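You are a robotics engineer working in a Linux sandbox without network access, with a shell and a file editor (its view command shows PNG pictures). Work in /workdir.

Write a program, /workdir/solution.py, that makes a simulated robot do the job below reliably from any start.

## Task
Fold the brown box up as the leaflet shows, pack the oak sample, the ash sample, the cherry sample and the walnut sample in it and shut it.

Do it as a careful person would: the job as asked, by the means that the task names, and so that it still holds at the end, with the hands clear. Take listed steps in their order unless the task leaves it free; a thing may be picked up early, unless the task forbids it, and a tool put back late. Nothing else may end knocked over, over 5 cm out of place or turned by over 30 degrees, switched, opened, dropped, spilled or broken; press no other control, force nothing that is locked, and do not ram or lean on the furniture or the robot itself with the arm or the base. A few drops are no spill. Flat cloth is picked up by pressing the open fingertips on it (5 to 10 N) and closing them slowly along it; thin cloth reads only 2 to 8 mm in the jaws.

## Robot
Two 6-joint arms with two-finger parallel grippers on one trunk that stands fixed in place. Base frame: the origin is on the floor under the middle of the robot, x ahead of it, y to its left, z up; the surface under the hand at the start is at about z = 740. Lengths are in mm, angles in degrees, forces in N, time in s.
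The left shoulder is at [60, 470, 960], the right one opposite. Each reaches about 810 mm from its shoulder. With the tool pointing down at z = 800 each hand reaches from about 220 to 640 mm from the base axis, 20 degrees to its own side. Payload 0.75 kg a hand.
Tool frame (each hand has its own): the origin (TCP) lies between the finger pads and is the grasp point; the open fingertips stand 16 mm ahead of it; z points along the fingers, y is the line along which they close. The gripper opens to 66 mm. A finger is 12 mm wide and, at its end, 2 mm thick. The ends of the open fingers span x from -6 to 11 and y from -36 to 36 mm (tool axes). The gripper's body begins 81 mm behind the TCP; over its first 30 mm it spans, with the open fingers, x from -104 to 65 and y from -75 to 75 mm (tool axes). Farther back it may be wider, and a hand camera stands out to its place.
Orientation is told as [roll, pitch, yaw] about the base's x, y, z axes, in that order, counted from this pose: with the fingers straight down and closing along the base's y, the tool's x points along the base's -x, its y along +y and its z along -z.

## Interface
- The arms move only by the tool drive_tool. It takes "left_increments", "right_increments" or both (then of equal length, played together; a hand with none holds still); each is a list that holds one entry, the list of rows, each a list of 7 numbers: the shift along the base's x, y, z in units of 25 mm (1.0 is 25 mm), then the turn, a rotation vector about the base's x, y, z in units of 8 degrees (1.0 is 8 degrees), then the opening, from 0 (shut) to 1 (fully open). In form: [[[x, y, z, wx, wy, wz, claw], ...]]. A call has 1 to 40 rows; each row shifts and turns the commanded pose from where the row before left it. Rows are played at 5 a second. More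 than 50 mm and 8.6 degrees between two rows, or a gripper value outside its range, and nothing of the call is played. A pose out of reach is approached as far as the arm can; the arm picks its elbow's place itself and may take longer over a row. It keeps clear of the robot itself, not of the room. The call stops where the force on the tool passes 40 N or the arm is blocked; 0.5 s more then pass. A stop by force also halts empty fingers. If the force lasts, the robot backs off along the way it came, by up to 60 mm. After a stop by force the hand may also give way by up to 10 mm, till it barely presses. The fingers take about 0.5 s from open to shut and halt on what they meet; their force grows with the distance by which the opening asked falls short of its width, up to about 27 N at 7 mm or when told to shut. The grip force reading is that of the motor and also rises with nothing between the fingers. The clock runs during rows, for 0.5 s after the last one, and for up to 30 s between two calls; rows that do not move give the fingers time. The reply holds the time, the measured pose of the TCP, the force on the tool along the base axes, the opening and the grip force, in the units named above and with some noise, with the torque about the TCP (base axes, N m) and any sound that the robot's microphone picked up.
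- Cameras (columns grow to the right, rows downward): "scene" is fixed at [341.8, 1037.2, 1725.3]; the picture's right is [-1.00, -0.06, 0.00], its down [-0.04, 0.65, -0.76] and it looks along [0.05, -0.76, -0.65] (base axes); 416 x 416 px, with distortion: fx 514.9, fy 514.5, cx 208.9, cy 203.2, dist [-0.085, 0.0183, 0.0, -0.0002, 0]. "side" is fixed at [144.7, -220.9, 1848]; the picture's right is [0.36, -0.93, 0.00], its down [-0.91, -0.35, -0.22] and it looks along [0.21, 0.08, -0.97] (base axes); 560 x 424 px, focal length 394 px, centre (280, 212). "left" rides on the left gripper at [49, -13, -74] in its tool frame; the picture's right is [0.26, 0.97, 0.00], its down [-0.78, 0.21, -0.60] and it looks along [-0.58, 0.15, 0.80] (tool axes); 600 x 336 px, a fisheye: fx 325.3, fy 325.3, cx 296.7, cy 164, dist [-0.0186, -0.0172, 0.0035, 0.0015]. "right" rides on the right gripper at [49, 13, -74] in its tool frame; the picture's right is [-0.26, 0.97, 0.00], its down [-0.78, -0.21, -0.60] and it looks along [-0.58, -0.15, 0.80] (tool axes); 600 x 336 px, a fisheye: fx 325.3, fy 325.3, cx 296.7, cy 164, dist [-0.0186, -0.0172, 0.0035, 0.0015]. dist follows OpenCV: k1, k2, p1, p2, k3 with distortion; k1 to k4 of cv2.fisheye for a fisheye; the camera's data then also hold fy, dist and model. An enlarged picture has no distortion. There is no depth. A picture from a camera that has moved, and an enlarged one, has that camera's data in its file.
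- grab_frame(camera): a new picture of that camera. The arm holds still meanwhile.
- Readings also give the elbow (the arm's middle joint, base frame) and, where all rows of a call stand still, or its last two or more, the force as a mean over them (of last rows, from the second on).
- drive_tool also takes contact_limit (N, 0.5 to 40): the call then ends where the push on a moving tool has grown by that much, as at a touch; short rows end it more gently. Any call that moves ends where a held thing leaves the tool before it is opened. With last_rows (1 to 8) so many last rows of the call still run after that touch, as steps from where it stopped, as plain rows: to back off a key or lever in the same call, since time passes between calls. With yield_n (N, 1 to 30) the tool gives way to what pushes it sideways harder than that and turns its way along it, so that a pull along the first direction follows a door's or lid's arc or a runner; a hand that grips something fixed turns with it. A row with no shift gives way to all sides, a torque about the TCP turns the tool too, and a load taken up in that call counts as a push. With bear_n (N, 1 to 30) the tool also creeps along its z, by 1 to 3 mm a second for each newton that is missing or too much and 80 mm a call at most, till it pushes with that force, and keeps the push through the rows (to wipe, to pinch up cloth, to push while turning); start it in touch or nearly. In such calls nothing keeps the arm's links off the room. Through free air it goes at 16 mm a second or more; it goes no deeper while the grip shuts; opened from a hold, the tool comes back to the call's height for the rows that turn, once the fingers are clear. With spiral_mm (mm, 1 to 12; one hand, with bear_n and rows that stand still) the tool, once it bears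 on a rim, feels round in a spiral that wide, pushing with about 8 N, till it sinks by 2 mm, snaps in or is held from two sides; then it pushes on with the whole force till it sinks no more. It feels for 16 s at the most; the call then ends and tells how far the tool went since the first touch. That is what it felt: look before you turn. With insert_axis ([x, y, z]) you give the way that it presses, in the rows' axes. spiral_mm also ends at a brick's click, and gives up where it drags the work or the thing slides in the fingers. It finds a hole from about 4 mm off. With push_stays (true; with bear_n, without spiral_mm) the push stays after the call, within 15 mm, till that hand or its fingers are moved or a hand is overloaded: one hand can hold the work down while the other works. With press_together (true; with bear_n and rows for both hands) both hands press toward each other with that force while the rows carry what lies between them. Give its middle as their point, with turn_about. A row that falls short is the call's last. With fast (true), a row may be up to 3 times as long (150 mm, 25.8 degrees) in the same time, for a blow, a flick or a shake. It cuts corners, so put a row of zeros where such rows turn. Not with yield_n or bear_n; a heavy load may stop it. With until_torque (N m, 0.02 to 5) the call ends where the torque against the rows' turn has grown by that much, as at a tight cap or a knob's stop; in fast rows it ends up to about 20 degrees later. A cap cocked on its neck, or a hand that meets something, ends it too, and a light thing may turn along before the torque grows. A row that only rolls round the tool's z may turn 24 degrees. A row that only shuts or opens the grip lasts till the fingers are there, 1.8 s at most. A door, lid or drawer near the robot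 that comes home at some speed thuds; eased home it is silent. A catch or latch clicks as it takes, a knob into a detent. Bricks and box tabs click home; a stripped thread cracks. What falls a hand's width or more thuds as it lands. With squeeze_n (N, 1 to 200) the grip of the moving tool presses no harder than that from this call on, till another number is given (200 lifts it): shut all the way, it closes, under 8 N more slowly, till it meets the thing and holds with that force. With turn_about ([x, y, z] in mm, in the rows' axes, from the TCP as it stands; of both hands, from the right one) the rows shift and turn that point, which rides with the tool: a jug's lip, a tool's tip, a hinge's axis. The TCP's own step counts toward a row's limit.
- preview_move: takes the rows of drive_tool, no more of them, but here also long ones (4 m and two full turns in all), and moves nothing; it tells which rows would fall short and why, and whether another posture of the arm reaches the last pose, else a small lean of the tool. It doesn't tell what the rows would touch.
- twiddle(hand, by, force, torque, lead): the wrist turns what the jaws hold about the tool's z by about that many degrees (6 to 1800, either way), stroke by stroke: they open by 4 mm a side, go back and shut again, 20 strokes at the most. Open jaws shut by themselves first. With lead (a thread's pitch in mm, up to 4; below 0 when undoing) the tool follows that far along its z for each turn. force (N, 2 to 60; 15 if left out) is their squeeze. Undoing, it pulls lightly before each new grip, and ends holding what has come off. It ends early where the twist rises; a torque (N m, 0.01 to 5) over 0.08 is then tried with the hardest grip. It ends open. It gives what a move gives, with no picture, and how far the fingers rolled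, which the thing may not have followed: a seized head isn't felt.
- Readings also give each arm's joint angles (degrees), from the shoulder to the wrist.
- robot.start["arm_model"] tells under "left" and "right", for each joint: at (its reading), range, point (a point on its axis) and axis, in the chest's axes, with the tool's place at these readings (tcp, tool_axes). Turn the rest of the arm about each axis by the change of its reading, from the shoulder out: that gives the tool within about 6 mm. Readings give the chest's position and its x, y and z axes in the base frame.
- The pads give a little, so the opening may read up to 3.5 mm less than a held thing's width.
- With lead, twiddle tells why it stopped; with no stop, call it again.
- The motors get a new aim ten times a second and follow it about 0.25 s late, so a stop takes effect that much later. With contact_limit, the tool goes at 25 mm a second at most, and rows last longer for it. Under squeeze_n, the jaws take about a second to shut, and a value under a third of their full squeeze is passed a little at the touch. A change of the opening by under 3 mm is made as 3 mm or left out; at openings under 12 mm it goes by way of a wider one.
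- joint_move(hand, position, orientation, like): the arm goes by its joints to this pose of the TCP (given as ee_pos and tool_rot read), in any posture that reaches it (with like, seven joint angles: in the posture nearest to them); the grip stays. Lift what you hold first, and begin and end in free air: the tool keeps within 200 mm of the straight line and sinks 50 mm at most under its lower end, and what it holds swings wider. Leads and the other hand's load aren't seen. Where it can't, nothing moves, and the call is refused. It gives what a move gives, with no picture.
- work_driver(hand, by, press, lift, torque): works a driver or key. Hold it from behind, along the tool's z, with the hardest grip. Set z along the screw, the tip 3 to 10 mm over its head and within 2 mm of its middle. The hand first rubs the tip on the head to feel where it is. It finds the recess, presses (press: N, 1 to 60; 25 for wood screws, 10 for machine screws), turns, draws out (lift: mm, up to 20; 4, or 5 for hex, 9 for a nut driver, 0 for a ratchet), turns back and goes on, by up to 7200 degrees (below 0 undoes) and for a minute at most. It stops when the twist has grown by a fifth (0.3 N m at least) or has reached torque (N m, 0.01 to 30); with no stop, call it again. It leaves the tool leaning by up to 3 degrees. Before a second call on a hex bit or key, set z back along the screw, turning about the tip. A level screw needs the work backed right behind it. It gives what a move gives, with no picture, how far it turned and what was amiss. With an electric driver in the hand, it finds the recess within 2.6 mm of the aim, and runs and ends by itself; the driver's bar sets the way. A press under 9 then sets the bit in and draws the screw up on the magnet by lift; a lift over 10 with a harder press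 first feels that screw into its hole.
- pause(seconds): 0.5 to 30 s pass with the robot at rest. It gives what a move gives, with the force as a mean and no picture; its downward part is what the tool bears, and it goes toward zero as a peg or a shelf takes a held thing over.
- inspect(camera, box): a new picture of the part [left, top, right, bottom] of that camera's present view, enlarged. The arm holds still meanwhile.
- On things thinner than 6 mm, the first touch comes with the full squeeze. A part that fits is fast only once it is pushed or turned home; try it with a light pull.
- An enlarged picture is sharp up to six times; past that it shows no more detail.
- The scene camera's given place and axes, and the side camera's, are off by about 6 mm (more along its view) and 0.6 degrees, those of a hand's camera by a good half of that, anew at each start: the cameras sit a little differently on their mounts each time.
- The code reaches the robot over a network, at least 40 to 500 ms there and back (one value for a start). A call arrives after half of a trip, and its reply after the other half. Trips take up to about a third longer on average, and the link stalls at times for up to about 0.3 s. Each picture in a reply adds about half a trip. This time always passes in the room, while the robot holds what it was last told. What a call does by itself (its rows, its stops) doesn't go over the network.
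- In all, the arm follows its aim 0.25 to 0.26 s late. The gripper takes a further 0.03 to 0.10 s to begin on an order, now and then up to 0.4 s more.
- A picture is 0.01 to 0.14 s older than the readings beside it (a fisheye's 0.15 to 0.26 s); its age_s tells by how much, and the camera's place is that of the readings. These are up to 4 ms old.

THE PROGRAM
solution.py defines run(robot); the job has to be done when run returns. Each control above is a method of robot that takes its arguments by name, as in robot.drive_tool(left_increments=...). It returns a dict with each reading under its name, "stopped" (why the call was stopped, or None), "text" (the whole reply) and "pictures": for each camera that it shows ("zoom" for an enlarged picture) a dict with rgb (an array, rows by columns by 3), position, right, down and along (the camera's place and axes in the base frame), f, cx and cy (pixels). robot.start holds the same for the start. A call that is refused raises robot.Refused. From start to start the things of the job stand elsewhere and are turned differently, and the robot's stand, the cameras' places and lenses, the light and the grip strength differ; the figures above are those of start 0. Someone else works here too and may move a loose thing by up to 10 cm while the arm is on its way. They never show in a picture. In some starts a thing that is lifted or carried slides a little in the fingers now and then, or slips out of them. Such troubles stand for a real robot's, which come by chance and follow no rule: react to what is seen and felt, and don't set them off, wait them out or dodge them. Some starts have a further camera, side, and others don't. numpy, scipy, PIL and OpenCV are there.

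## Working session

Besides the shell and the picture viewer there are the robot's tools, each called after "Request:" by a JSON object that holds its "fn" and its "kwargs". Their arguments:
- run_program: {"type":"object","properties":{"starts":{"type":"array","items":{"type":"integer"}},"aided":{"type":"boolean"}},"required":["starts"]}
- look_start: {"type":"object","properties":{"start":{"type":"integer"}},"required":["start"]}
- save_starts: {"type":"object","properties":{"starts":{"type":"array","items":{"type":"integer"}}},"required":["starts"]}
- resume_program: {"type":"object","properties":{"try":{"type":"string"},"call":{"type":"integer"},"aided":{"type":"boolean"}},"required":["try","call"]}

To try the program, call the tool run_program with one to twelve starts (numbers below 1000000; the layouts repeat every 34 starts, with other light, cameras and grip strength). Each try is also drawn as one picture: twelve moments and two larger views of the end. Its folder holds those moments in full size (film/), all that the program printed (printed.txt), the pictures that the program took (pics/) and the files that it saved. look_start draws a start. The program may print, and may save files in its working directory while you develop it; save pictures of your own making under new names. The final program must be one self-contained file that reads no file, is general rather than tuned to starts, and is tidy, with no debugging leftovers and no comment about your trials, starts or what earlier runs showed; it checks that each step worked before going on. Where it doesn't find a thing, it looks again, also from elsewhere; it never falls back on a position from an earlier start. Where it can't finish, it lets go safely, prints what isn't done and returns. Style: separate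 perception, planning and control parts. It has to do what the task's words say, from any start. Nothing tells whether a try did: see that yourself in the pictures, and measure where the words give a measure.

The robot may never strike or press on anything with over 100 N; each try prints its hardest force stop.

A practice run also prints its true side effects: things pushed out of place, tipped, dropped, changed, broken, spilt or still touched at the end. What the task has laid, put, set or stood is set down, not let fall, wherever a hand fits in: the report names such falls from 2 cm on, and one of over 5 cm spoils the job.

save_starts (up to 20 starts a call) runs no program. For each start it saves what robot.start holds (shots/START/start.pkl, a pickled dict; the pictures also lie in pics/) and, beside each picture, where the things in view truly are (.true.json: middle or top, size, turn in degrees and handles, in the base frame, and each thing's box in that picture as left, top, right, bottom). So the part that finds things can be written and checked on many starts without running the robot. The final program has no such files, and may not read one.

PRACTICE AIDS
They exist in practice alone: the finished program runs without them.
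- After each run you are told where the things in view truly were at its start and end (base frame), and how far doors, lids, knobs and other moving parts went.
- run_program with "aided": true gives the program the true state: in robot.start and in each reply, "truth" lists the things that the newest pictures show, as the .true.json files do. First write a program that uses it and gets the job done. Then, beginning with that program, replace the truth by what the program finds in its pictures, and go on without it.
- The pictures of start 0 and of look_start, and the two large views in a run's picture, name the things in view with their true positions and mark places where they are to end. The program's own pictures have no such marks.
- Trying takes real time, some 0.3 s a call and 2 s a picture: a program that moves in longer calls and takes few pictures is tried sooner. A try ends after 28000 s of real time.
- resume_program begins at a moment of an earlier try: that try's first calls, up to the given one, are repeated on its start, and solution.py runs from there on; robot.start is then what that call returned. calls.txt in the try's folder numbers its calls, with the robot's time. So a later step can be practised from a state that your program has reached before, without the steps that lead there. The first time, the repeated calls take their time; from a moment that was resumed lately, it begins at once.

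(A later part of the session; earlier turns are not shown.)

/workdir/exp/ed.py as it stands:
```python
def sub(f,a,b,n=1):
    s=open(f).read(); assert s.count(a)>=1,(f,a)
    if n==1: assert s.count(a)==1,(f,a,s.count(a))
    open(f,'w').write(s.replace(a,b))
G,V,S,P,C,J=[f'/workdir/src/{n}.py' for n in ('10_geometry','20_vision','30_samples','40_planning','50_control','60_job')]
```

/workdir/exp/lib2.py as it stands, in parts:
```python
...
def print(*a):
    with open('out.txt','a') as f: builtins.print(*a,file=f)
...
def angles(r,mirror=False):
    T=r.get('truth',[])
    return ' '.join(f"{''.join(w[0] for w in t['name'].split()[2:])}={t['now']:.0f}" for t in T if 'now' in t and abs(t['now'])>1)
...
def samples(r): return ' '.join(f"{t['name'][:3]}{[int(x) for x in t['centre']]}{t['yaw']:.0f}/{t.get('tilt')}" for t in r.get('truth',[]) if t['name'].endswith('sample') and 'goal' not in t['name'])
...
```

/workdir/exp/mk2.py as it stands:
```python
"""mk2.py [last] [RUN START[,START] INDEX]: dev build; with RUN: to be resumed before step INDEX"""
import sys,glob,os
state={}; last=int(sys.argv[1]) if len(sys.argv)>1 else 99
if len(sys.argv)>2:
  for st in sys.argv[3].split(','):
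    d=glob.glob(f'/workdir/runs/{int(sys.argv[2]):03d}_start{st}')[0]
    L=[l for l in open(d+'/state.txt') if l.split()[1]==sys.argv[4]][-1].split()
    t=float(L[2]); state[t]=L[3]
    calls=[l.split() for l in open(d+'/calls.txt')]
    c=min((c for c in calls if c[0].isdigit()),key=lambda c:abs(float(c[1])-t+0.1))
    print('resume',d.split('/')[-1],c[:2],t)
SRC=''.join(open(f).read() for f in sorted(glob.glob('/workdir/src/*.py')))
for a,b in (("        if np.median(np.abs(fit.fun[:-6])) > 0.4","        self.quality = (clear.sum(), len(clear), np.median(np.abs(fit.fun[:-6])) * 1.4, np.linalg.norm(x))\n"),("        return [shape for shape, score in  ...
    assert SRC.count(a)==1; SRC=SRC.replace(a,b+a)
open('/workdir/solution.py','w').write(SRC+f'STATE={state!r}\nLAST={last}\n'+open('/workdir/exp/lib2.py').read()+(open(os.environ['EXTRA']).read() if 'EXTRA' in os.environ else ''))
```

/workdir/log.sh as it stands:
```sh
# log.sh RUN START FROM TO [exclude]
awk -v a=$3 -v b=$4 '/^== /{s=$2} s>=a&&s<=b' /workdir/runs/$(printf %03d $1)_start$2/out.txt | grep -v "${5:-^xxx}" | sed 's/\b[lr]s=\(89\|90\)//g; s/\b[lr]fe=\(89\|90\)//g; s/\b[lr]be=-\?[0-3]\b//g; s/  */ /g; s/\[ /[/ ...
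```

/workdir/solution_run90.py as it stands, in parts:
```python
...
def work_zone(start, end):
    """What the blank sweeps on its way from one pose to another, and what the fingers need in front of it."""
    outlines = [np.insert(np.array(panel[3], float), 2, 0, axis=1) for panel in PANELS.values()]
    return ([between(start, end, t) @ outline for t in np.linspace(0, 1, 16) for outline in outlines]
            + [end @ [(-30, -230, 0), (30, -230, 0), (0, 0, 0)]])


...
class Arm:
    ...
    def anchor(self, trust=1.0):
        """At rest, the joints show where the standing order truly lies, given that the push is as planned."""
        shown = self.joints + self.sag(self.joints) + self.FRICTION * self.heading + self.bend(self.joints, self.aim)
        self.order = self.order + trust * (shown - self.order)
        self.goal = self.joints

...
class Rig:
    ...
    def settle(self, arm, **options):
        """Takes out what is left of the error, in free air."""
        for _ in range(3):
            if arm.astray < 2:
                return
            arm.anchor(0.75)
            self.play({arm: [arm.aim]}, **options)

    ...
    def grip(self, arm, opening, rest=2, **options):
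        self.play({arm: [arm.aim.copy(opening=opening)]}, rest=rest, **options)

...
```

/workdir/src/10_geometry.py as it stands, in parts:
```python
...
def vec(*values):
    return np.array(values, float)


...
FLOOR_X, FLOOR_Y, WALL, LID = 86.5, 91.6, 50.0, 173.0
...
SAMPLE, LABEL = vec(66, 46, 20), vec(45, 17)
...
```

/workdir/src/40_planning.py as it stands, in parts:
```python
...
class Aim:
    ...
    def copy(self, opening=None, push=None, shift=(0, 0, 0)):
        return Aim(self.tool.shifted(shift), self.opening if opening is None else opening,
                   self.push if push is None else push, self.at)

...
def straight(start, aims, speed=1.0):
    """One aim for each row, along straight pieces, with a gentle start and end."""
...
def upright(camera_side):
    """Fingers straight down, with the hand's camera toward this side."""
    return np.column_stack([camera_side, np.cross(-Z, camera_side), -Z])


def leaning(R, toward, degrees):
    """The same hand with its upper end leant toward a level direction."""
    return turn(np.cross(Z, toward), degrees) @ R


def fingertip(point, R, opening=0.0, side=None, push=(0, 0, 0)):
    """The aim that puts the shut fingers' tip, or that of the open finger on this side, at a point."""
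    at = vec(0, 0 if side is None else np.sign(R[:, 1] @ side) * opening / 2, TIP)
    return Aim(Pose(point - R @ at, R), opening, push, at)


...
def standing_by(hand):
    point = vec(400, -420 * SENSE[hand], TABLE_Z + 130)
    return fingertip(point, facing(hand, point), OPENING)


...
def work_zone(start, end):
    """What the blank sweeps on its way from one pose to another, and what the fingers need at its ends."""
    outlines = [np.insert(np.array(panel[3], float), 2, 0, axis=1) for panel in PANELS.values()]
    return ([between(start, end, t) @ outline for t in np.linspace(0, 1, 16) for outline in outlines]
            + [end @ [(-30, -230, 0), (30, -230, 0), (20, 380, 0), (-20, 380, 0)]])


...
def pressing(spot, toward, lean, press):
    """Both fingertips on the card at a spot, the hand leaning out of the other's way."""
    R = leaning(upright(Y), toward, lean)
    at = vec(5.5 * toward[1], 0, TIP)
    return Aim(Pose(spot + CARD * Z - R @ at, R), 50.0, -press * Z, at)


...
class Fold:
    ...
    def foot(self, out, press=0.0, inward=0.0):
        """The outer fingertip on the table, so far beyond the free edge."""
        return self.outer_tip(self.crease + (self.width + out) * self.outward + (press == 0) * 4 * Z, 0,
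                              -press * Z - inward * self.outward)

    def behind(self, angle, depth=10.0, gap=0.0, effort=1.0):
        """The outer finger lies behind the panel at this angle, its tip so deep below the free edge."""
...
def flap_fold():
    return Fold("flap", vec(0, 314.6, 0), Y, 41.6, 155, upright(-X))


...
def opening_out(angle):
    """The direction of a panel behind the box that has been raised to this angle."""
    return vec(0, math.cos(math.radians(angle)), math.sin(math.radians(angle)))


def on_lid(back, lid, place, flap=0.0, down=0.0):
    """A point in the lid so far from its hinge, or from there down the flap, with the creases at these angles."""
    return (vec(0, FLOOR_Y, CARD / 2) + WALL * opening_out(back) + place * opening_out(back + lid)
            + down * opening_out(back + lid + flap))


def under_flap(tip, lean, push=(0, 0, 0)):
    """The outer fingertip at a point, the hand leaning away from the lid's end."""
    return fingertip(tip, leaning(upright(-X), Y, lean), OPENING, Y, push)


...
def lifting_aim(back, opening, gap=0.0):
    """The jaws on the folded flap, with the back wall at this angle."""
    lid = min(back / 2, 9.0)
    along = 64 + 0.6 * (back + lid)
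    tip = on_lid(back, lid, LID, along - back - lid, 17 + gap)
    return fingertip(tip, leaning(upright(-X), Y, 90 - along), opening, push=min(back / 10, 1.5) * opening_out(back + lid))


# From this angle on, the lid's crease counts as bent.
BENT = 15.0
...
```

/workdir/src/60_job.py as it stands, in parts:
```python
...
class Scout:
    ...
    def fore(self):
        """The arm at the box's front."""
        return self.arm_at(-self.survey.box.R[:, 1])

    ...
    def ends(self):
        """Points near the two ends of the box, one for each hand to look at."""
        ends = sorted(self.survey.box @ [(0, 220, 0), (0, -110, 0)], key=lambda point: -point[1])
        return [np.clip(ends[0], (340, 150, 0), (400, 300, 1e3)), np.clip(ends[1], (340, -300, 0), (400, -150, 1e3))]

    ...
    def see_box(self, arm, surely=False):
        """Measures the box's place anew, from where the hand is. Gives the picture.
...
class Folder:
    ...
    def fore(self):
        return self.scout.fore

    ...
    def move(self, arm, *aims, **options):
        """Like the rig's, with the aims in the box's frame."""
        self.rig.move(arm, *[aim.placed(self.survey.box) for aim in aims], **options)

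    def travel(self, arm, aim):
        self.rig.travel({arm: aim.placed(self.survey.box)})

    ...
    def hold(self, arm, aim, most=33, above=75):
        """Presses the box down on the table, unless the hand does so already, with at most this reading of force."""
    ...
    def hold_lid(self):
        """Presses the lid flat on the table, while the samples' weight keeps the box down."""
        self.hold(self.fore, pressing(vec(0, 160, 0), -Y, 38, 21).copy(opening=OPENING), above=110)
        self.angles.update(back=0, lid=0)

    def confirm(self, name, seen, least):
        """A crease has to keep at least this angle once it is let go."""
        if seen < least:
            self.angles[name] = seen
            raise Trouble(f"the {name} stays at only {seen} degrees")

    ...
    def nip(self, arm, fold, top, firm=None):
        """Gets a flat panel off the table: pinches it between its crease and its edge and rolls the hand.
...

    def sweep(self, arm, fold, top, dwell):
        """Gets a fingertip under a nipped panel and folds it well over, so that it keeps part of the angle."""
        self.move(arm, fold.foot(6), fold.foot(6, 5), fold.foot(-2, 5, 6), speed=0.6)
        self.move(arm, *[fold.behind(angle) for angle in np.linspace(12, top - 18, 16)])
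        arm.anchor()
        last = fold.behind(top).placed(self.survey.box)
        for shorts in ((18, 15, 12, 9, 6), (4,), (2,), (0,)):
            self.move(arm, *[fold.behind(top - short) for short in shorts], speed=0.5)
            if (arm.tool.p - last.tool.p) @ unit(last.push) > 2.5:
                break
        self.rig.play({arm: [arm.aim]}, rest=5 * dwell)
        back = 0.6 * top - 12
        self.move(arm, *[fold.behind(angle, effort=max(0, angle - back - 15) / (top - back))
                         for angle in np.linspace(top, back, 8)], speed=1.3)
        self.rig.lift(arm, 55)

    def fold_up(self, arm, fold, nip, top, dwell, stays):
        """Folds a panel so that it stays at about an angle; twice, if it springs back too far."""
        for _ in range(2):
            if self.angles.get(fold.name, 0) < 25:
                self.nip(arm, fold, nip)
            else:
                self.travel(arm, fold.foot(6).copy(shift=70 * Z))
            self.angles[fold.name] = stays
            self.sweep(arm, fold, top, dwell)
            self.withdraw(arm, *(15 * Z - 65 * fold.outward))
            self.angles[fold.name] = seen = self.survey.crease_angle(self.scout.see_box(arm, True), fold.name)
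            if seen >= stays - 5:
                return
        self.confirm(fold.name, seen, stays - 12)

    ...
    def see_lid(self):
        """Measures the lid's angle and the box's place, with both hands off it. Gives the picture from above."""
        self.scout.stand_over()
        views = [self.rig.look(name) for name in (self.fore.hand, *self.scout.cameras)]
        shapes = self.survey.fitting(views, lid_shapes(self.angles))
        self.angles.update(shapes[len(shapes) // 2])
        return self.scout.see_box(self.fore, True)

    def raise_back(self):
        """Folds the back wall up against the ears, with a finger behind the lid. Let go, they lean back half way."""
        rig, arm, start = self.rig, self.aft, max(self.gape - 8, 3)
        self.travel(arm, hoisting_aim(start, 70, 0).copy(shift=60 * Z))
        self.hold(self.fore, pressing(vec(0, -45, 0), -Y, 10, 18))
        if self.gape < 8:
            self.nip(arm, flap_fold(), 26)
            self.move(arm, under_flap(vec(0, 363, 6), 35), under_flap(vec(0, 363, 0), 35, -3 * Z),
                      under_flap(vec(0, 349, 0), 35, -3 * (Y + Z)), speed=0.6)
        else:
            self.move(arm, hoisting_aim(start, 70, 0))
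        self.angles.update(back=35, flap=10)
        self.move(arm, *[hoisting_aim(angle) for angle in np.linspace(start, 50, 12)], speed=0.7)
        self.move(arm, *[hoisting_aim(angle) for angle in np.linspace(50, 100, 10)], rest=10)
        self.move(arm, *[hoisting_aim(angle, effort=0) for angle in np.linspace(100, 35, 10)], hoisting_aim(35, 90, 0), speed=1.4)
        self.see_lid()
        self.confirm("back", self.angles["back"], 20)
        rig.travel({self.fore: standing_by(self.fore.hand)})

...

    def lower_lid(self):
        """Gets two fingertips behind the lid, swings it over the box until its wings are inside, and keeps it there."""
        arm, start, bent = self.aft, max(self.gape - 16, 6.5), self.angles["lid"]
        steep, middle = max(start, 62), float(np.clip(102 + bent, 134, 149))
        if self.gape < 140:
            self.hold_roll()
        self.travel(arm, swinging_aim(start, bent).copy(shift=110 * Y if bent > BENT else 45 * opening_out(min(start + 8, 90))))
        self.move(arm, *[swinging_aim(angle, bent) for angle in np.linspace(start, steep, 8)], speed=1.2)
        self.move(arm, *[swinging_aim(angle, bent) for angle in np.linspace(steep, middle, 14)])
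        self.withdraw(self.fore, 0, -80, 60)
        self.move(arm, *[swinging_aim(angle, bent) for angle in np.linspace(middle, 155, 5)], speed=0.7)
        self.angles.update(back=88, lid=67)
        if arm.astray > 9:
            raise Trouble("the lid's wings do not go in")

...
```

```bash
cd /workdir; grep "^== \|While\|STOP\|FAILED\|END" runs/091_start23588/out.txt | cut -c1-150; W=210 ./log.sh 91 23588 13 13 "missing" | cut -c1-210
```

```text
== 11 folding the far back ear real 2 oak[389, 420, 750]-113/0 ash[401, -345, 750]4/0 che[483, 357, 750]165/0 wal[519, -325, 750]18/0
== 12 folding the near back ear real 55 oak[389, 420, 750]-113/0 ash[401, -345, 750]4/0 che[483, 357, 750]165/0 wal[519, -325, 750]18/0
== 13 raising the back wall real 84 oak[389, 420, 750]-113/0 ash[401, -345, 750]4/0 che[483, 357, 750]165/0 wal[519, -325, 750]18/0
STOP stopped in row 20 (left hand): the force on the tool passed its limit at 40 N (the readings are from after the stop); the commanded pose is now t
While raising the back wall: stopped in row 20 (left hand): the force on the tool passed its limit at 40 N (the readings are from after the stop); the
== 14 packing the oak sample real 274 oak[389, 420, 750]-113/0 ash[401, -345, 750]4/0 che[483, 357, 750]165/0 wal[519, -325, 750]18/0
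== 15 packing the ash sample real 324 oak[427, -19, 753]93/0 ash[401, -345, 750]4/0 che[483, 357, 750]165/0 wal[519, -325, 750]18/0
== 16 packing the cherry sample real 358 oak[427, -19, 753]93/0 ash[430, -96, 753]92/0 che[483, 357, 750]165/0 wal[519, -325, 750]18/0
== 17 packing the walnut sample real 399 oak[427, -19, 753]93/0 ash[430, -96, 753]92/0 che[365, -19, 753]93/0 wal[519, -325, 750]18/0
== 18 counting the samples real 434 oak[427, -19, 753]93/0 ash[430, -96, 753]92/0 che[365, -19, 753]93/0 wal[369, -103, 753]93/0
== 19 folding the far wing real 440 oak[427, -19, 753]93/0 ash[430, -96, 753]92/0 che[365, -19, 753]93/0 wal[369, -103, 753]93/0
== 20 folding the near wing real 537 oak[427, -20, 753]93/0 ash[430, -97, 753]92/0 che[365, -20, 753]93/0 wal[369, -104, 753]93/0
== 21 folding the flap real 607 oak[426, -20, 753]92/0 ash[426, -97, 753]91/0 che[363, -18, 753]92/0 wal[365, -102, 753]91/0
== 22 lifting the lid real 672 oak[426, -21, 753]92/0 ash[426, -98, 753]91/0 che[364, -19, 753]92/0 wal[365, -103, 753]91/0
== 23 shutting the box real 748 oak[427, -19, 753]91/0 ash[426, -96, 753]90/0 che[364, -17, 753]91/0 wal[365, -100, 753]91/0
STOP stopped in row 2 (left hand): the force on the tool passed its limit at 40 N (the readings are from after the stop); the commanded pose is now th
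While shutting the box: stopped in row 2 (left hand): the force on the tool passed its limit at 40 N (the readings are from after the stop); the comma
While shutting the box: the lid does not stay shut.
While shutting the box: the box has moved.
FAILED 23 shutting the box
END real 1129 clock 1383 wt=91 fw=89 iw=89 ls=89 rs=89 lf=63 llw=103 rlw=103 lbe=88 rbe=90 oak[428, -109, 753]86/0 ash[420, -175, 753]86/0 che[351, -1
== 13 raising the back wall real 84 oak[389, 420, 750]-113/0 ash[401, -345, 750]4/0 che[483, 357, 750]165/0 wal[519, -325, 750]18/0
524 raise_back<attempt L[3 418 83] e[3 4 -3] F[1 1 0] w65 wt=82 fw=90 iw=97 lbe=88 B(-1,2,1) 
526 lift<hold R[-1 -97 82] e[-2 -4 -1] F[-1 -0 -4] w51 wt=82 fw=90 iw=97 lbe=88 B(-1,2,1) 
529 hold<raise_back R[-2 -44 80] e[-2 1 2] F[-1 -0 0] w51 wt=82 iw=97 fw=90 lbe=88 rbe=90 B(-1,2,1) 
531 hold<raise_back R[1 -44 26] e[1 1 1] F[-1 -0 1] w51 iw=97 wt=82 fw=90 rbe=90 lbe=88 B(-1,2,1) 
533 hold<raise_back R[1 -43 7] e[1 2 1] F[1 1 1] w51 iw=97 fw=90 wt=82 rbe=90 lbe=88 B(-1,2,1) 
534 settle<hold R[-0 -47 4] e[-0 -2 -2] F[-2 -1 1] w51 iw=97 fw=90 wt=82 rbe=90 lbe=88 B(-1,2,1) 
535 settle<hold R[1 -46 5] e[1 -1 -1] F[1 1 -1] w51 iw=97 fw=90 wt=82 rbe=90 lbe=88 B(-1,2,1) 
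536 hold<raise_back R[-0 -48 0] e[-0 -3 -3] F[0 -0 14] w51 iw=97 fw=90 wt=82 rbe=90 lbe=88 B(-1,2,1) 
538 hold<raise_back R[-0 -48 0] e[-0 -3 -3] F[-2 -3 21] w51 iw=97 fw=90 wt=82 rbe=90 lbe=88 B(-1,2,1) 
541 nip<raise_back L[-3 307 45] e[-3 -4 2] F[-1 0 1] w50 iw=97 fw=90 wt=82 rbe=90 B(-1,2,1) 
 see left True [51. 81. 0.1 0.6] [399. -65.7 2.2] [-1.3 1.5 -0. ] B(0,1,1)
543 nip<raise_back L[3 314 7] e[3 3 -0] F[-1 -0 2] w50 iw=97 fw=90 wt=82 rbe=90 B(0,1,1) 
545 settle<nip L[-2 313 6] e[-2 1 -1] F[-0 0 -1] w50 iw=97 fw=90 wt=82 B(0,1,1) 
546 settle<nip L[2 311 9] e[2 -1 2] F[4 -2 -3] w50 iw=97 fw=90 wt=82 B(0,1,1) 
547 settle<nip L[-0 312 7] e[-0 0 0] F[-1 1 1] w50 iw=97 fw=90 wt=82 rbe=90 B(0,1,1) 
549 nip<raise_back L[-1 311 3] e[-1 7 0] F[-7 17 19] w47 iw=97 fw=90 wt=82 B(0,1,1) 
550 nip<raise_back L[-1 311 3] e[-1 6 0] F[-2 17 23] w47 iw=97 fw=90 wt=82 B(0,1,1) 
556 grip<nip L[-1 309 3] e[-1 5 0] F[-2 16 27] w44 iw=97 fw=90 wt=82 B(0,1,1) 
562 roll<nip L[-1 311 3] e[-1 6 0] F[-5 17 24] w43 lf=33 iw=97 fw=90 wt=82 B(0,1,1) 
565 nip<raise_back L[2 304 5] e[2 -1 0] F[2 -2 -3] w66 lf=11 iw=97 fw=90 wt=82 B(0,1,1) 
STOP stopped in row 20 (left hand): the force on the tool passed its limit at 40 N (the readings are from after the stop); the commanded pose is now the measured one []
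572 raise_back<attempt L[3 335 21] e[0 -0 0] F[1 -1 1] w66 lf=11 iw=97 fw=90 wt=82 rbe=90 B(0,1,1) 
While raising the back wall: stopped in row 20 (left hand): the force on the tool passed its limit at 40 N (the readings are from after the stop); the commanded pose is now the measured one.
573 let_go<attempt L[3 335 21] e[0 -0 -0] F[2 -1 1] w66 lf=11 iw=97 fw=90 wt=82 rbe=90 B(0,1,1) 
574 grip<let_go L[3 335 21] e[0 -0 -0] F[1 0 1] w66 lf=11 iw=97 fw=90 wt=82 rbe=90 B(0,1,1) 
576 lift<let_go L[0 336 95] e[-2 1 -2] F[-1 0 -3] w66 iw=97 fw=90 wt=82 lf=11 rbe=90 lbe=88 B(0,1,1) 
578 let_go<attempt R[1 -48 1] e[-0 -1 -2] F[0 -0 -2] w51 iw=97 fw=90 wt=82 lf=11 rbe=90 lbe=88 B(1,1,1) 
580 grip<let_go R[2 -48 1] e[0 -1 -2] F[2 1 -2] w65 iw=97 fw=90 wt=82 lf=11 rbe=90 lbe=88 B(1,1,1) 
582 lift<let_go R[-1 -49 91] e[-2 -2 -4] F[1 0 -3] w65 wt=82 iw=97 fw=90 lf=11 lbe=88 B(1,1,1) 
586 stand_by<recover L[16 486 129] e[-3 1 -1] F[-1 -0 -3] w66 R[-12 -354 127] e[0 0 -3] F[5 1 -2] w65 lf=11 wt=82 fw=90 iw=97 B(1,1,1) 
590 find_box<lay_out L[-45 266 167] e[0 -1 -1] F[-4 4 -1] w66 R[-69 -163 212] e[-2 -3 -2] F[-2 -4 -0] w65 lf=11 wt=82 fw=90 iw=97 lbe=88 B(1,1,1) 
 see left True [156. 347. 0.2 1. ] [398.7 -64.2 2.1] [-0.3 1.5 -0. ] B(1,-1,1)
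 see right True [80. 342. 0.2 0.5] [399. -64. 2.2] [0.3 0.2 0.1] B(1,-1,1)
595 raise_back<attempt L[2 418 84] e[2 4 -2] F[2 0 2] w66 lf=11 wt=82 fw=90 iw=97 B(1,-1,1) 
600 hold<raise_back R[2 -45 81] e[2 0 3] F[0 1 2] w50 wt=82 iw=97 fw=90 lf=11 rbe=90 lbe=88 B(1,-1,1) 
602 hold<raise_back R[0 -44 26] e[0 1 1] F[1 0 1] w50 iw=97 wt=82 fw=90 lf=11 lbe=88 rbe=90 B(1,-1,1) 
604 hold<raise_back R[-1 -45 6] e[-1 0 0] F[0 0 1] w50 iw=97 fw=90 wt=82 lf=11 lbe=88 rbe=90 B(1,-1,1) 
605 hold<raise_back R[-3 -46 1] e[-3 -1 -2] F[-0 1 12] w50 iw=97 fw=90 wt=82 lf=11 lbe=88 rbe=90 B(1,-1,1) 
606 hold<raise_back R[-3 -46 0] e[-3 -1 -3] F[0 1 23] w50 iw=97 fw=90 wt=82 lf=11 lbe=88 rbe=90 B(1,-1,1) 
610 nip<raise_back L[-2 306 46] e[-2 -5 3] F[1 -1 2] w50 iw=97 fw=90 lf=11 wt=82 lbe=88 B(1,-1,1) 
 see left True [48. 81. 0.2 0.5] [398.8 -64.9 2. ] [-0.2 -0.8 -0.1] B(1,-0,1)
612 nip<raise_back L[1 314 7] e[1 3 0] F[-0 -1 3] w50 lf=11 iw=97 fw=90 wt=82 lbe=88 B(1,-0,1) 
613 settle<nip L[-1 312 7] e[-1 0 -0] F[2 0 1] w50 lf=11 iw=97 fw=90 wt=82 lbe=88 B(1,-0,1) 
615 nip<raise_back L[-2 311 3] e[-2 8 0] F[-8 18 19] w47 lf=11 iw=97 fw=90 wt=82 lbe=88 B(1,-0,1) 
616 nip<raise_back L[-2 311 3] e[-2 7 0] F[-3 17 25] w47 lf=11 iw=97 fw=90 wt=82 lbe=88 B(1,-0,1) 
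622 grip<nip L[-1 308 3] e[-1 4 0] F[-2 14 24] w42 lf=11 iw=97 fw=90 wt=82 lbe=88 B(1,-0,1) 
629 roll<nip L[-2 311 3] e[-2 6 0] F[-5 19 22] w40 lf=43 iw=97 fw=90 wt=82 B(1,-0,1) 
632 nip<raise_back L[2 305 6] e[2 1 1] F[4 -3 -2] w66 lf=18 iw=97 fw=90 wt=82 lbe=88 B(1,-1,1) 
636 raise_back<attempt L[1 363 2] e[1 14 2] F[-16 22 27] w66 lf=18 iw=97 fw=90 wt=82 lbe=88 B(1,-1,1) 
643 raise_back<attempt L[-1 236 156] e[-1 3 1] F[-5 5 3] w66 lf=20 iw=97 fw=90 wt=82 l=43 lbe=88 B(1,-1,1) 
649 raise_back<attempt L[-4 66 209] e[-4 1 -0] F[-5 6 -2] w66 lf=19 iw=97 fw=90 wt=82 l=74 lbe=88 B(1,-1,1) 
655 raise_back<attempt L[-0 349 190] e[-0 2 -1] F[2 -1 -2] w66 iw=97 fw=90 wt=82 lf=19 lbe=88 rbe=90 B(1,-1,1) 
658 stand_over<see_lid L[18 484 128] e[-0 -0 -2] F[0 1 1] w66 iw=97 fw=90 wt=82 lbe=88 rbe=90 bw=12 B(1,-1,1) 
660 lift<stand_over R[-2 -47 31] e[-3 -3 -2] F[0 0 -3] w50 wt=82 iw=97 fw=90 lbe=88 rbe=90 bw=12 B(1,-1,1) 
667 stand_over<see_lid R[-1 -101 170] e[-1 0 1] F[1 2 -3] w65 wt=82 iw=97 fw=90 lf=19 lbe=88 rbe=90 B(1,-1,1) 
 fitting [{'back': 36, 'lid': 0, 'flap': 10}, {'back': 40, 'lid': 0, 'flap': 10}] | wt=82 iw=97 fw=90 lf=19 lbe=88 rbe=90 bw=12 l=33
 see right True [128. 226. 0.4 0.7] [399.6 -65.8 2.1] [0.8 -1. 0.1] B(0,-0,1)
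674 raise_back<attempt R[-12 -356 129] e[0 -2 -1] F[5 1 -1] w65 lf=19 wt=82 fw=90 l=33 iw=97 bw=12 B(0,-0,1) 
```

```bash
cd /workdir && f() { sed 's/\b\(wt\|fw\|iw\|lbe\|rbe\|ls\|rs\)=[0-9]*//g; s/  */ /g' | cut -c1-150; }; W=300 ./log.sh 91 23588 19 19 "missing\|settle" | f | head -24; echo; W=300 ./log.sh 91 23588 21 23 "missing\|settle\|sweep\|nip" | f | head -64
```

```text
== 19 folding the far wing real 440 oak[427, -19, 753]93/0 ash[430, -96, 753]92/0 che[365, -19, 753]93/0 wal[369, -103, 753]93/0
844 hold<hold_lid R[3 158 116] e[3 -2 3] F[2 1 2] w66 l=33 lf=19 bw=12 B(1,-0,1) 
846 hold<hold_lid R[-1 162 25] e[-1 2 0] F[-2 -4 3] w66 l=29 bw=8 lf=19 B(1,-0,1) 
848 hold<hold_lid R[1 163 11] e[1 3 5] F[-3 -3 2] w66 l=24 lf=19 B(1,-0,1) 
850 hold<hold_lid R[-2 158 -2] e[-2 -2 -5] F[-3 -6 18] w66 lf=19 B(-0,-1,1) 
852 hold<hold_lid R[-2 158 -2] e[-2 -2 -5] F[-1 -2 28] w66 lf=19 B(1,-1,1) 
857 nip<fold_up L[77 251 48] e[3 -3 5] F[1 -1 2] w56 lf=19 B(1,-1,1) 
 see left True [98. 124. 0.1 0.6] [399.8 -67.4 2.2] [0.4 -1.8 0.1] B(0,0,1)
859 nip<fold_up L[75 255 8] e[1 1 1] F[1 -1 1] w56 lf=19 B(0,0,1) 
864 nip<fold_up L[67 254 4] e[1 0 1] F[11 -2 3] w57 lf=19 B(0,0,1) 
865 nip<fold_up L[67 255 4] e[0 1 1] F[4 5 26] w57 lf=19 B(0,0,1) 
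871 grip<nip L[68 255 3] e[1 1 0] F[5 4 28] w55 lf=19 B(0,0,1) 
877 roll<nip L[67 255 3] e[-0 1 -0] F[13 -1 24] w52 rlw=36 lf=19 B(0,0,1) 
880 nip<fold_up L[67 255 6] e[-0 1 1] F[-5 3 1] w66 rlw=13 lf=19 B(0,0,1) 
883 sweep<fold_up L[122 256 1] e[-0 2 1] F[8 -0 5] w66 rlw=13 lf=19 B(0,0,1) 
886 sweep<fold_up L[58 254 18] e[3 0 2] F[4 -2 6] w66 rlw=149 lf=19 B(0,0,1) 
887 sweep<fold_up L[53 255 8] e[0 1 -3] F[4 -2 5] w66 rlw=172 lf=19 B(0,0,1) 
888 sweep<fold_up L[53 255 7] e[1 1 -2] F[5 -1 10] w66 rlw=172 lf=19 B(0,0,1) 
890 sweep<fold_up L[53 255 7] e[1 1 -1] F[4 -0 10] w66 rlw=172 lf=19 B(0,0,1) 
891 sweep<fold_up L[53 255 7] e[1 1 0] F[3 1 13] w66 rlw=172 lf=19 B(0,0,1) 
896 sweep<fold_up L[53 255 7] e[1 1 0] F[1 1 13] w66 rlw=172 lf=19 B(0,0,1) 
898 sweep<fold_up L[80 256 29] e[-3 2 -3] F[-4 3 2] w66 rlw=103 lf=19 B(0,0,1) 
899 lift<sweep L[79 257 83] e[-4 3 -4] F[1 -1 -2] w66 rlw=103 lf=19 B(0,0,1) 
901 withdraw<fold_up L[15 254 98] e[-3 0 -4] F[5 -3 -2] w66 rlw=103 lf=19 B(0,0,1) 

== 21 folding the flap real 607 oak[426, -20, 753]92/0 ash[426, -97, 753]91/0 che[363, -18, 753]92/0 wal[365, -102, 753]91/0
 see left True [68. 96. 0.1 1.5] [399.2 -67. 0.6] [-2.4 -3.8 -0.5] B(-2,1,0)
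994 withdraw<fold_up L[3 280 93] e[3 6 1] F[-4 3 -1] w66 llw=103 rlw=103 lf=61 B(-2,0,0) 
 see left True [61. 122. 0.3 1. ] [400.6 -69. 1. ] [1.4 -2. 0.4] B(-4,2,0)
 fitting [{'flap': 58}, {'flap': 60}] | llw=103 rlw=103 lf=61 
== 22 lifting the lid real 672 oak[426, -21, 753]92/0 ash[426, -98, 753]91/0 che[364, -19, 753]92/0 wal[365, -103, 753]91/0
999 lift_lid<attempt L[7 359 78] e[7 6 -2] F[2 1 2] w40 lf=61 llw=103 rlw=103 B(-4,2,0) 
 see left True [54. 123. 0.3 0.5] [400.2 -68.9 0.7] [-0.4 0.1 -0.3] B(-3,2,0)
1002 lift_lid<attempt L[-2 321 17] e[-2 -1 -0] F[-4 2 2] w40 lf=61 llw=103 rlw=103 B(-3,2,0) 
1004 grip<lift_lid L[-1 323 16] e[-1 1 -0] F[-2 2 1] w2 lf=65 llw=103 rlw=103 B(-3,2,0) 
1006 lift<hold R[-6 159 25] e[-1 -4 -8] F[5 7 -3] w66 lf=64 llw=103 rlw=103 B(-3,2,0) 
1010 hold<lift_lid R[-2 -34 92] e[-2 -2 -6] F[5 6 -1] w50 lf=64 rlw=103 llw=103 B(-3,2,0) 
1012 hold<lift_lid R[2 -32 46] e[2 0 1] F[0 2 1] w50 lf=64 rlw=103 llw=103 B(-3,2,0) 
1014 hold<lift_lid R[1 -33 27] e[1 -1 1] F[1 0 3] w50 lf=64 rlw=103 llw=103 B(-3,1,0) 
1017 hold<lift_lid R[-2 -32 20] e[-2 -0 -3] F[-0 -2 7] w50 lf=64 rlw=103 llw=102 B(-3,1,0) 
1019 hold<lift_lid R[-2 -32 20] e[-2 -0 -3] F[1 -1 16] w50 lf=64 rlw=103 llw=102 B(-3,1,0) 
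1027 lift_lid<attempt L[-4 187 215] e[-4 -2 -1] F[-6 5 -6] w2 lf=34 l=26 rlw=103 B(-4,4,1) 
1030 lift_lid<attempt L[2 280 142] e[2 -0 3] F[7 -6 -3] w2 lf=47 l=18 rlw=103 llw=102 B(-2,4,0) 
1033 lift_lid<attempt L[0 287 186] e[0 3 2] F[-1 1 -3] w50 lf=50 bw=16 l=14 B(-3,4,0) 
1034 lift<stand_over L[0 287 214] e[0 3 -1] F[1 -1 -3] w50 lf=50 bw=16 l=14 B(-3,4,0) 
1038 stand_over<see_lid L[3 489 129] e[-3 -0 -1] F[-1 -0 1] w66 bw=16 lf=50 l=14 B(-3,4,0) 
1039 lift<stand_over R[-1 -29 53] e[-1 3 -0] F[2 1 -3] w50 bw=16 lf=50 l=14 B(-3,4,0) 
1046 stand_over<see_lid R[-2 -99 168] e[-2 2 -1] F[4 3 -1] w65 lf=50 bw=16 l=14 B(-3,4,0) 
 fitting [{'back': 24, 'lid': 0, 'flap': 56}, {'back': 24, 'lid': 0, 'flap': 56}] | lf=50 bw=16 l=14
 see right True [130. 215. 0.3 1.6] [398. -65.3 -0.1] [-2.2 3.7 -0.8] B(-1,0,1)
== 23 shutting the box real 748 oak[427, -19, 753]91/0 ash[426, -96, 753]90/0 che[364, -17, 753]91/0 wal[365, -100, 753]91/0
1051 stand_over<see_lid L[-1 486 128] e[-2 0 -2] F[-1 1 -1] w66 lf=50 bw=16 l=14 B(-1,0,1) 
1053 stand_over<see_lid R[0 -102 169] e[0 -1 0] F[3 4 -0] w65 lf=50 bw=16 l=14 B(-1,0,1) 
 fitting [{'back': 24, 'lid': 0, 'flap': 56}, {'back': 28, 'lid': 0, 'flap': 56}] | lf=50 bw=16 l=14
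 see right True [125. 221. 0.5 1.2] [398.1 -64.5 -0.2] [0.1 0.8 -0.1] B(-1,-1,1)
1062 hold<hold_roll R[0 -87 129] e[0 1 1] F[4 2 -2] w51 lf=50 bw=16 l=14 B(-1,-1,1) 
1064 hold<hold_roll R[-1 -88 74] e[-1 0 -1] F[-1 -0 2] w51 lf=50 bw=16 l=14 B(-1,-1,1) 
1065 hold<hold_roll R[1 -88 56] e[1 0 0] F[-1 1 2] w51 lf=50 bw=16 l=14 B(-1,-1,1) 
1067 hold<hold_roll R[-0 -89 51] e[-0 -1 -2] F[0 1 8] w51 lf=50 bw=16 l=14 B(-1,-1,1) 
1068 hold<hold_roll R[0 -89 50] e[0 -1 -3] F[2 1 16] w51 lf=50 bw=16 l=14 B(-1,-1,1) 
1074 lower_lid<shut L[5 330 59] e[5 -0 3] F[1 1 2] w66 lf=50 l=14 rlw=103 llw=102 B(-0,-1,1) 
1079 lower_lid<shut L[-2 190 175] e[-2 -1 0] F[1 1 -3] w66 lf=50 l=40 llw=102 rlw=103 bw=31 B(-0,-1,1) 
1083 lower_lid<shut L[-2 36 114] e[-2 -1 4] F[-3 4 4] w66 l=100 llw=134 rlw=134 lf=50 bw=41 B(-0,-1,1) 
1085 withdraw<lower_lid R[2 -167 113] e[2 1 0] F[3 2 -3] w51 l=100 llw=134 rlw=134 lf=50 bw=41 B(-0,-1,1) 
1087 lower_lid<shut L[-2 25 90] e[-2 -4 8] F[-2 2 6] w66 l=116 llw=156 rlw=156 lf=50 bw=38 B(-0,-1,1) 
1092 tuck_flap<shut R[-0 -163 159] e[-0 -2 0] F[-3 -4 0] w51 l=117 llw=157 rlw=156 lf=50 bw=38 B(-0,-1,1) 
1095 tuck_flap<shut R[2 -90 123] e[2 1 1] F[-0 -1 1] w51 l=117 lf=50 llw=157 rlw=157 bw=38 B(-0,-1,0) 
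1098 tuck_flap<shut R[-1 -94 99] e[-1 -1 -2] F[3 5 -2] w51 l=117 lf=50 llw=157 rlw=157 bw=38 B(-0,-1,0) 
1100 withdraw<tuck_flap L[-1 88 92] e[-1 -1 -0] F[5 -4 -2] w66 lf=66 l=114 bw=33 llw=145 rlw=144 B(-0,-1,0) 
1103 tuck_flap<shut L[8 97 20] e[8 2 14] F[-7 11 14] w66 lf=70 l=124 rlw=126 llw=126 B(6,-37,0) 
STOP stopped in row 2 (left hand): the force on the tool passed its limit at 40 N (the readings are from after the stop); the commanded pose is now th
While shutting the box: stopped in row 2 (left hand): the force on the tool passed its limit at 40 N (the readings are from after the stop); the comma
1110 let_go<attempt L[10 101 13] e[0 0 0] F[0 0 -0] w66 bw=11 l=92 rlw=103 llw=102 lf=62 B(8,-49,1) 
1111 grip<let_go L[10 101 13] e[0 0 0] F[0 0 -0] w66 bw=11 l=92 rlw=103 llw=102 lf=62 B(8,-49,1) 
1113 lift<let_go L[8 102 91] e[-2 1 -3] F[0 -0 -4] w66 l=83 rlw=103 llw=102 lf=62 bw=13 B(8,-49,1) 
1114 let_go<attempt R[-1 -94 101] e[-1 -1 -1] F[-3 -3 -1] w51 l=82 rlw=103 llw=102 lf=62 bw=13 B(8,-49,1) 
1116 grip<let_go R[1 -93 101] e[1 0 -1] F[-0 -0 0] w65 l=82 rlw=103 llw=102 lf=62 bw=13 B(8,-49,1) 
1117 lift<let_go R[-0 -94 109] e[-0 -1 -3] F[0 1 -3] w65 l=82 rlw=103 llw=102 lf=62 bw=13 B(8,-49,1) 
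1122 stand_by<recover L[-2 484 129] e[-2 -1 -1] F[6 -1 -1] w66 R[4 -356 127] e[0 -0 -3] F[1 1 1] w65 l=70 lf=62 llw=102 rlw=103 B(8,-49,1) 
1126 find_box<lay_out L[-48 262 163] e[-1 -1 -2] F[-4 3 0] w66 R[-82 -180 283] e[-3 -1 2] F[-1 -1 -1] w65 lf=62 l=70 llw=102 rlw=103 bw=12 B(8,-49,1) 
 fitting [{'back': 52, 'lid': 52, 'flap': 56}, {'back': 57, 'lid': 55, 'flap': 56}] | lf=62 l=70 llw=102 rlw=103 bw=12 
 seek [398 -104] 8 was [398.1 -64.5 -0.2] | lf=62 l=70 llw=102 rlw=103 bw=12 
 seek [408 -104] -0 was [398.1 -64.5 -0.2] | lf=62 l=70 llw=102 rlw=103 bw=12 
 fitting [{'back': 52, 'lid': 16, 'flap': 56}, {'back': 52, 'lid': 20, 'flap': 56}] | lf=62 l=70 llw=102 rlw=103 bw=12 
 seek [408 -104] -0 was [408.1 -104.5 -0.2] | lf=62 l=70 llw=102 rlw=103 bw=12 
 seek [408 -104] -0 was [408.1 -104.5 -0.2] | lf=62 l=70 llw=102 rlw=103 bw=12 
 fitting [{'back': 52, 'lid': 16, 'flap': 56}, {'back': 52, 'lid': 20, 'flap': 56}] | lf=62 l=70 llw=102 rlw=103 bw=12 
 seek [408 -104] -0 was [408.1 -104.5 -0.2] | lf=62 l=70 llw=102 rlw=103 bw=12 
 seek [408 -104] -0 was [408.1 -104.5 -0.2] | lf=62 l=70 llw=102 rlw=103 bw=12 
```

```bash
cd /workdir && python3 - <<'EOF'
exec(open('exp/ed.py').read())
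s=open(P).read()
a=s.index('def under_flap('); b=s.index('# From this angle on')
s=s[:a]+'''def lifting_aim(back, folded, opening=0.0, gap=0.0):
    """The jaws on the flap, with the back wall at this angle. They pull, so that the lid's crease stays straight.

    A flap that is not folded yet comes straight again as the lid rises.
    """
    lid = min(back / 2, 9.0)
    along = 64 + 0.6 * (back + lid) if folded else 54 + 0.25 * (back + lid)
    tip = on_lid(back, lid, LID, along - back - lid, 17 + gap)
    pull = np.interp(back, (0, 15, 56, 88), (0, 1.5, 1.5, 3)) * opening_out(back + lid)
    return fingertip(tip, leaning(upright(-X), Y, 90 - along), opening, push=pull)


'''+s[b:]
open(P,'w').write(s)
sub(P, '''and what the fingers need at its ends."""''', '''and what the fingers need in front of it."""''')
sub(P, '''            + [end @ [(-30, -230, 0), (30, -230, 0), (20, 380, 0), (-20, 380, 0)]])''', '''            + [end @ [(-30, -230, 0), (30, -230, 0), (0, 0, 0)]])''')

sub(J, '''    def sweep(self, arm, fold, top, dwell):
        """Gets a fingertip under a nipped panel and folds it well over, so that it keeps part of the angle."""
        self.move(arm, fold.foot(6), fold.foot(6, 5), fold.foot(-2, 5, 6), speed=0.6)
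        self.move(arm, *[fold.behind(angle) for angle in np.linspace(12, top - 18, 16)])
        arm.anchor()
''', '''    def get_behind(self, arm, fold, nip, top, stays):
        """Gets a fingertip under a panel, after a nip if it lies flat, and raises it to an angle."""
        if self.angles.get(fold.name, 0) < 25:
            self.nip(arm, fold, nip)
        else:
            self.travel(arm, fold.foot(6).copy(shift=70 * Z))
        self.angles[fold.name] = stays
        self.move(arm, fold.foot(6), fold.foot(6, 5), fold.foot(-2, 5, 6), speed=0.6)
        self.move(arm, *[fold.behind(angle) for angle in np.linspace(12, top, 16)])

    def sweep(self, arm, fold, top, dwell):
        """Folds a raised panel well over, so that it keeps part of the angle."""
        arm.anchor()
''')
sub(J, '''            if self.angles.get(fold.name, 0) < 25:
                self.nip(arm, fold, nip)
            else:
                self.travel(arm, fold.foot(6).copy(shift=70 * Z))
            self.angles[fold.name] = stays
            self.sweep(arm, fold, top, dwell)
''', '''            self.get_behind(arm, fold, nip, top - 18, stays)
            self.sweep(arm, fold, top, dwell)
''')
sub(J, '''        """Presses the lid flat on the table, while the samples' weight keeps the box down."""''',
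       '''        """Presses the lid flat on the table. Once the back wall is creased, the samples' weight keeps the box down."""''')
s=open(J).read()
a=s.index('    def raise_back(self'); b=s.index('    def lower_lid(self')
s=s[:a]+'''    def hoist(self, spot, folded, top, stays, dwell):
        """Lifts the lid by the flap in the jaws, with the box held down at a spot, and lets it go where it stays."""
        arm, aim = self.aft, partial(lifting_aim, folded=folded)
        self.hold(self.fore, pressing(spot, -Y, 10, 14))
        self.angles["back"] = stays
        self.move(arm, *[aim(angle) for angle in np.linspace(0, top, 12)], rest=5 * dwell)
        self.move(arm, *[aim(angle) for angle in np.linspace(top, stays, 6)], speed=1.3, rest=0)
        self.move(arm, aim(stays, opening=50), aim(stays, opening=50, gap=45))
        self.see_lid()
        self.confirm("back", self.angles["back"], 0.6 * stays)

    def raise_back(self):
        """Folds the back wall up against the ears, with the flap as a handle. Let go, it leans back half way."""
        if self.gape < 20:
            self.hold_lid()
            self.get_behind(self.aft, flap_fold(), 24, 54, 15)
            self.move(self.aft, lifting_aim(0, False), speed=0.6, rest=3, squeeze_n=200)
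            self.hoist(vec(0, -45, 0), False, 89, 34, 1)
        self.rig.travel({self.fore: standing_by(self.fore.hand)})

    def crease_lid(self, fold, top, dwell, stays):
        """Folds a wing or the flap, with the lid laid back on the table."""
        self.hold_lid()
        self.fold_up(self.aft, fold, 24, top, dwell, stays)

    def lift_lid(self):
        """Lifts the lid far enough for it to stay off the table; the box is held down by way of the samples."""
        rig, arm = self.rig, self.aft
        self.hold_lid()
        self.travel(arm, lifting_aim(0, True, 40, 70))
        self.scout.see_box(arm)
        self.move(arm, lifting_aim(0, True, 40))
        rig.settle(arm)
        rig.grip(arm, 0, squeeze_n=200)
        self.hoist(vec(0, -32, SAMPLE[2]), True, 56, 26, 3)

'''+s[b:]
open(J,'w').write(s)
EOF
timeout 500 python3 exp/dry2.py 0,17 0-24 | uniq | grep -v "sweep<\|nip" ; python3 exp/mk2.py 24; python3 - <<'EOF'
import random
random.seed(92)
L=[0,17,5,18,26,13,32,21,7,29,14,2]
print([34*random.randrange(300,29000)+l for l in L])
EOF
```

```text
layout 0
   moved [('oak', array([440., 340.]), array([456., 372.])), ('ash', array([ 272., -340.]), array([ 273., -390.]))]
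    right_sides {'gap': 21}
    hold<hold_lid {'gap': 1}
    hold<hold_lid {'gap': 0}
    hold<hold_lid {'gap': 1}
    hold<hold_lid {'gap': 2}
    hold<hold_lid {'gap': 3}
    get_behind<fold_up {'gap': 22}
    lift<sweep {'gap': 25}
    get_behind<fold_up {'gap': 23}
    lift<sweep {'gap': 27}
    withdraw<fold_up {'gap': 25}
    lift_lid {'gap': 34}
   time 924
layout 17
   moved [('ash', array([ 464., -336.]), array([ 496., -352.])), ('cherry', array([252., 208.]), array([420., 504.]))]
    right_sides {'gap': 27}
    hold<hold_lid {'gap': 1}
    hold<hold_lid {'gap': 2}
    get_behind<fold_up {'gap': 28}
    lift<sweep {'gap': 29}
    get_behind<fold_up {'gap': 28}
    lift<sweep {'gap': 28}
    withdraw<fold_up {'gap': 30}
   time 937
[479264, 585293, 639579, 623068, 632052, 892547, 666262, 306497, 902367, 905653, 759574, 859386]
```

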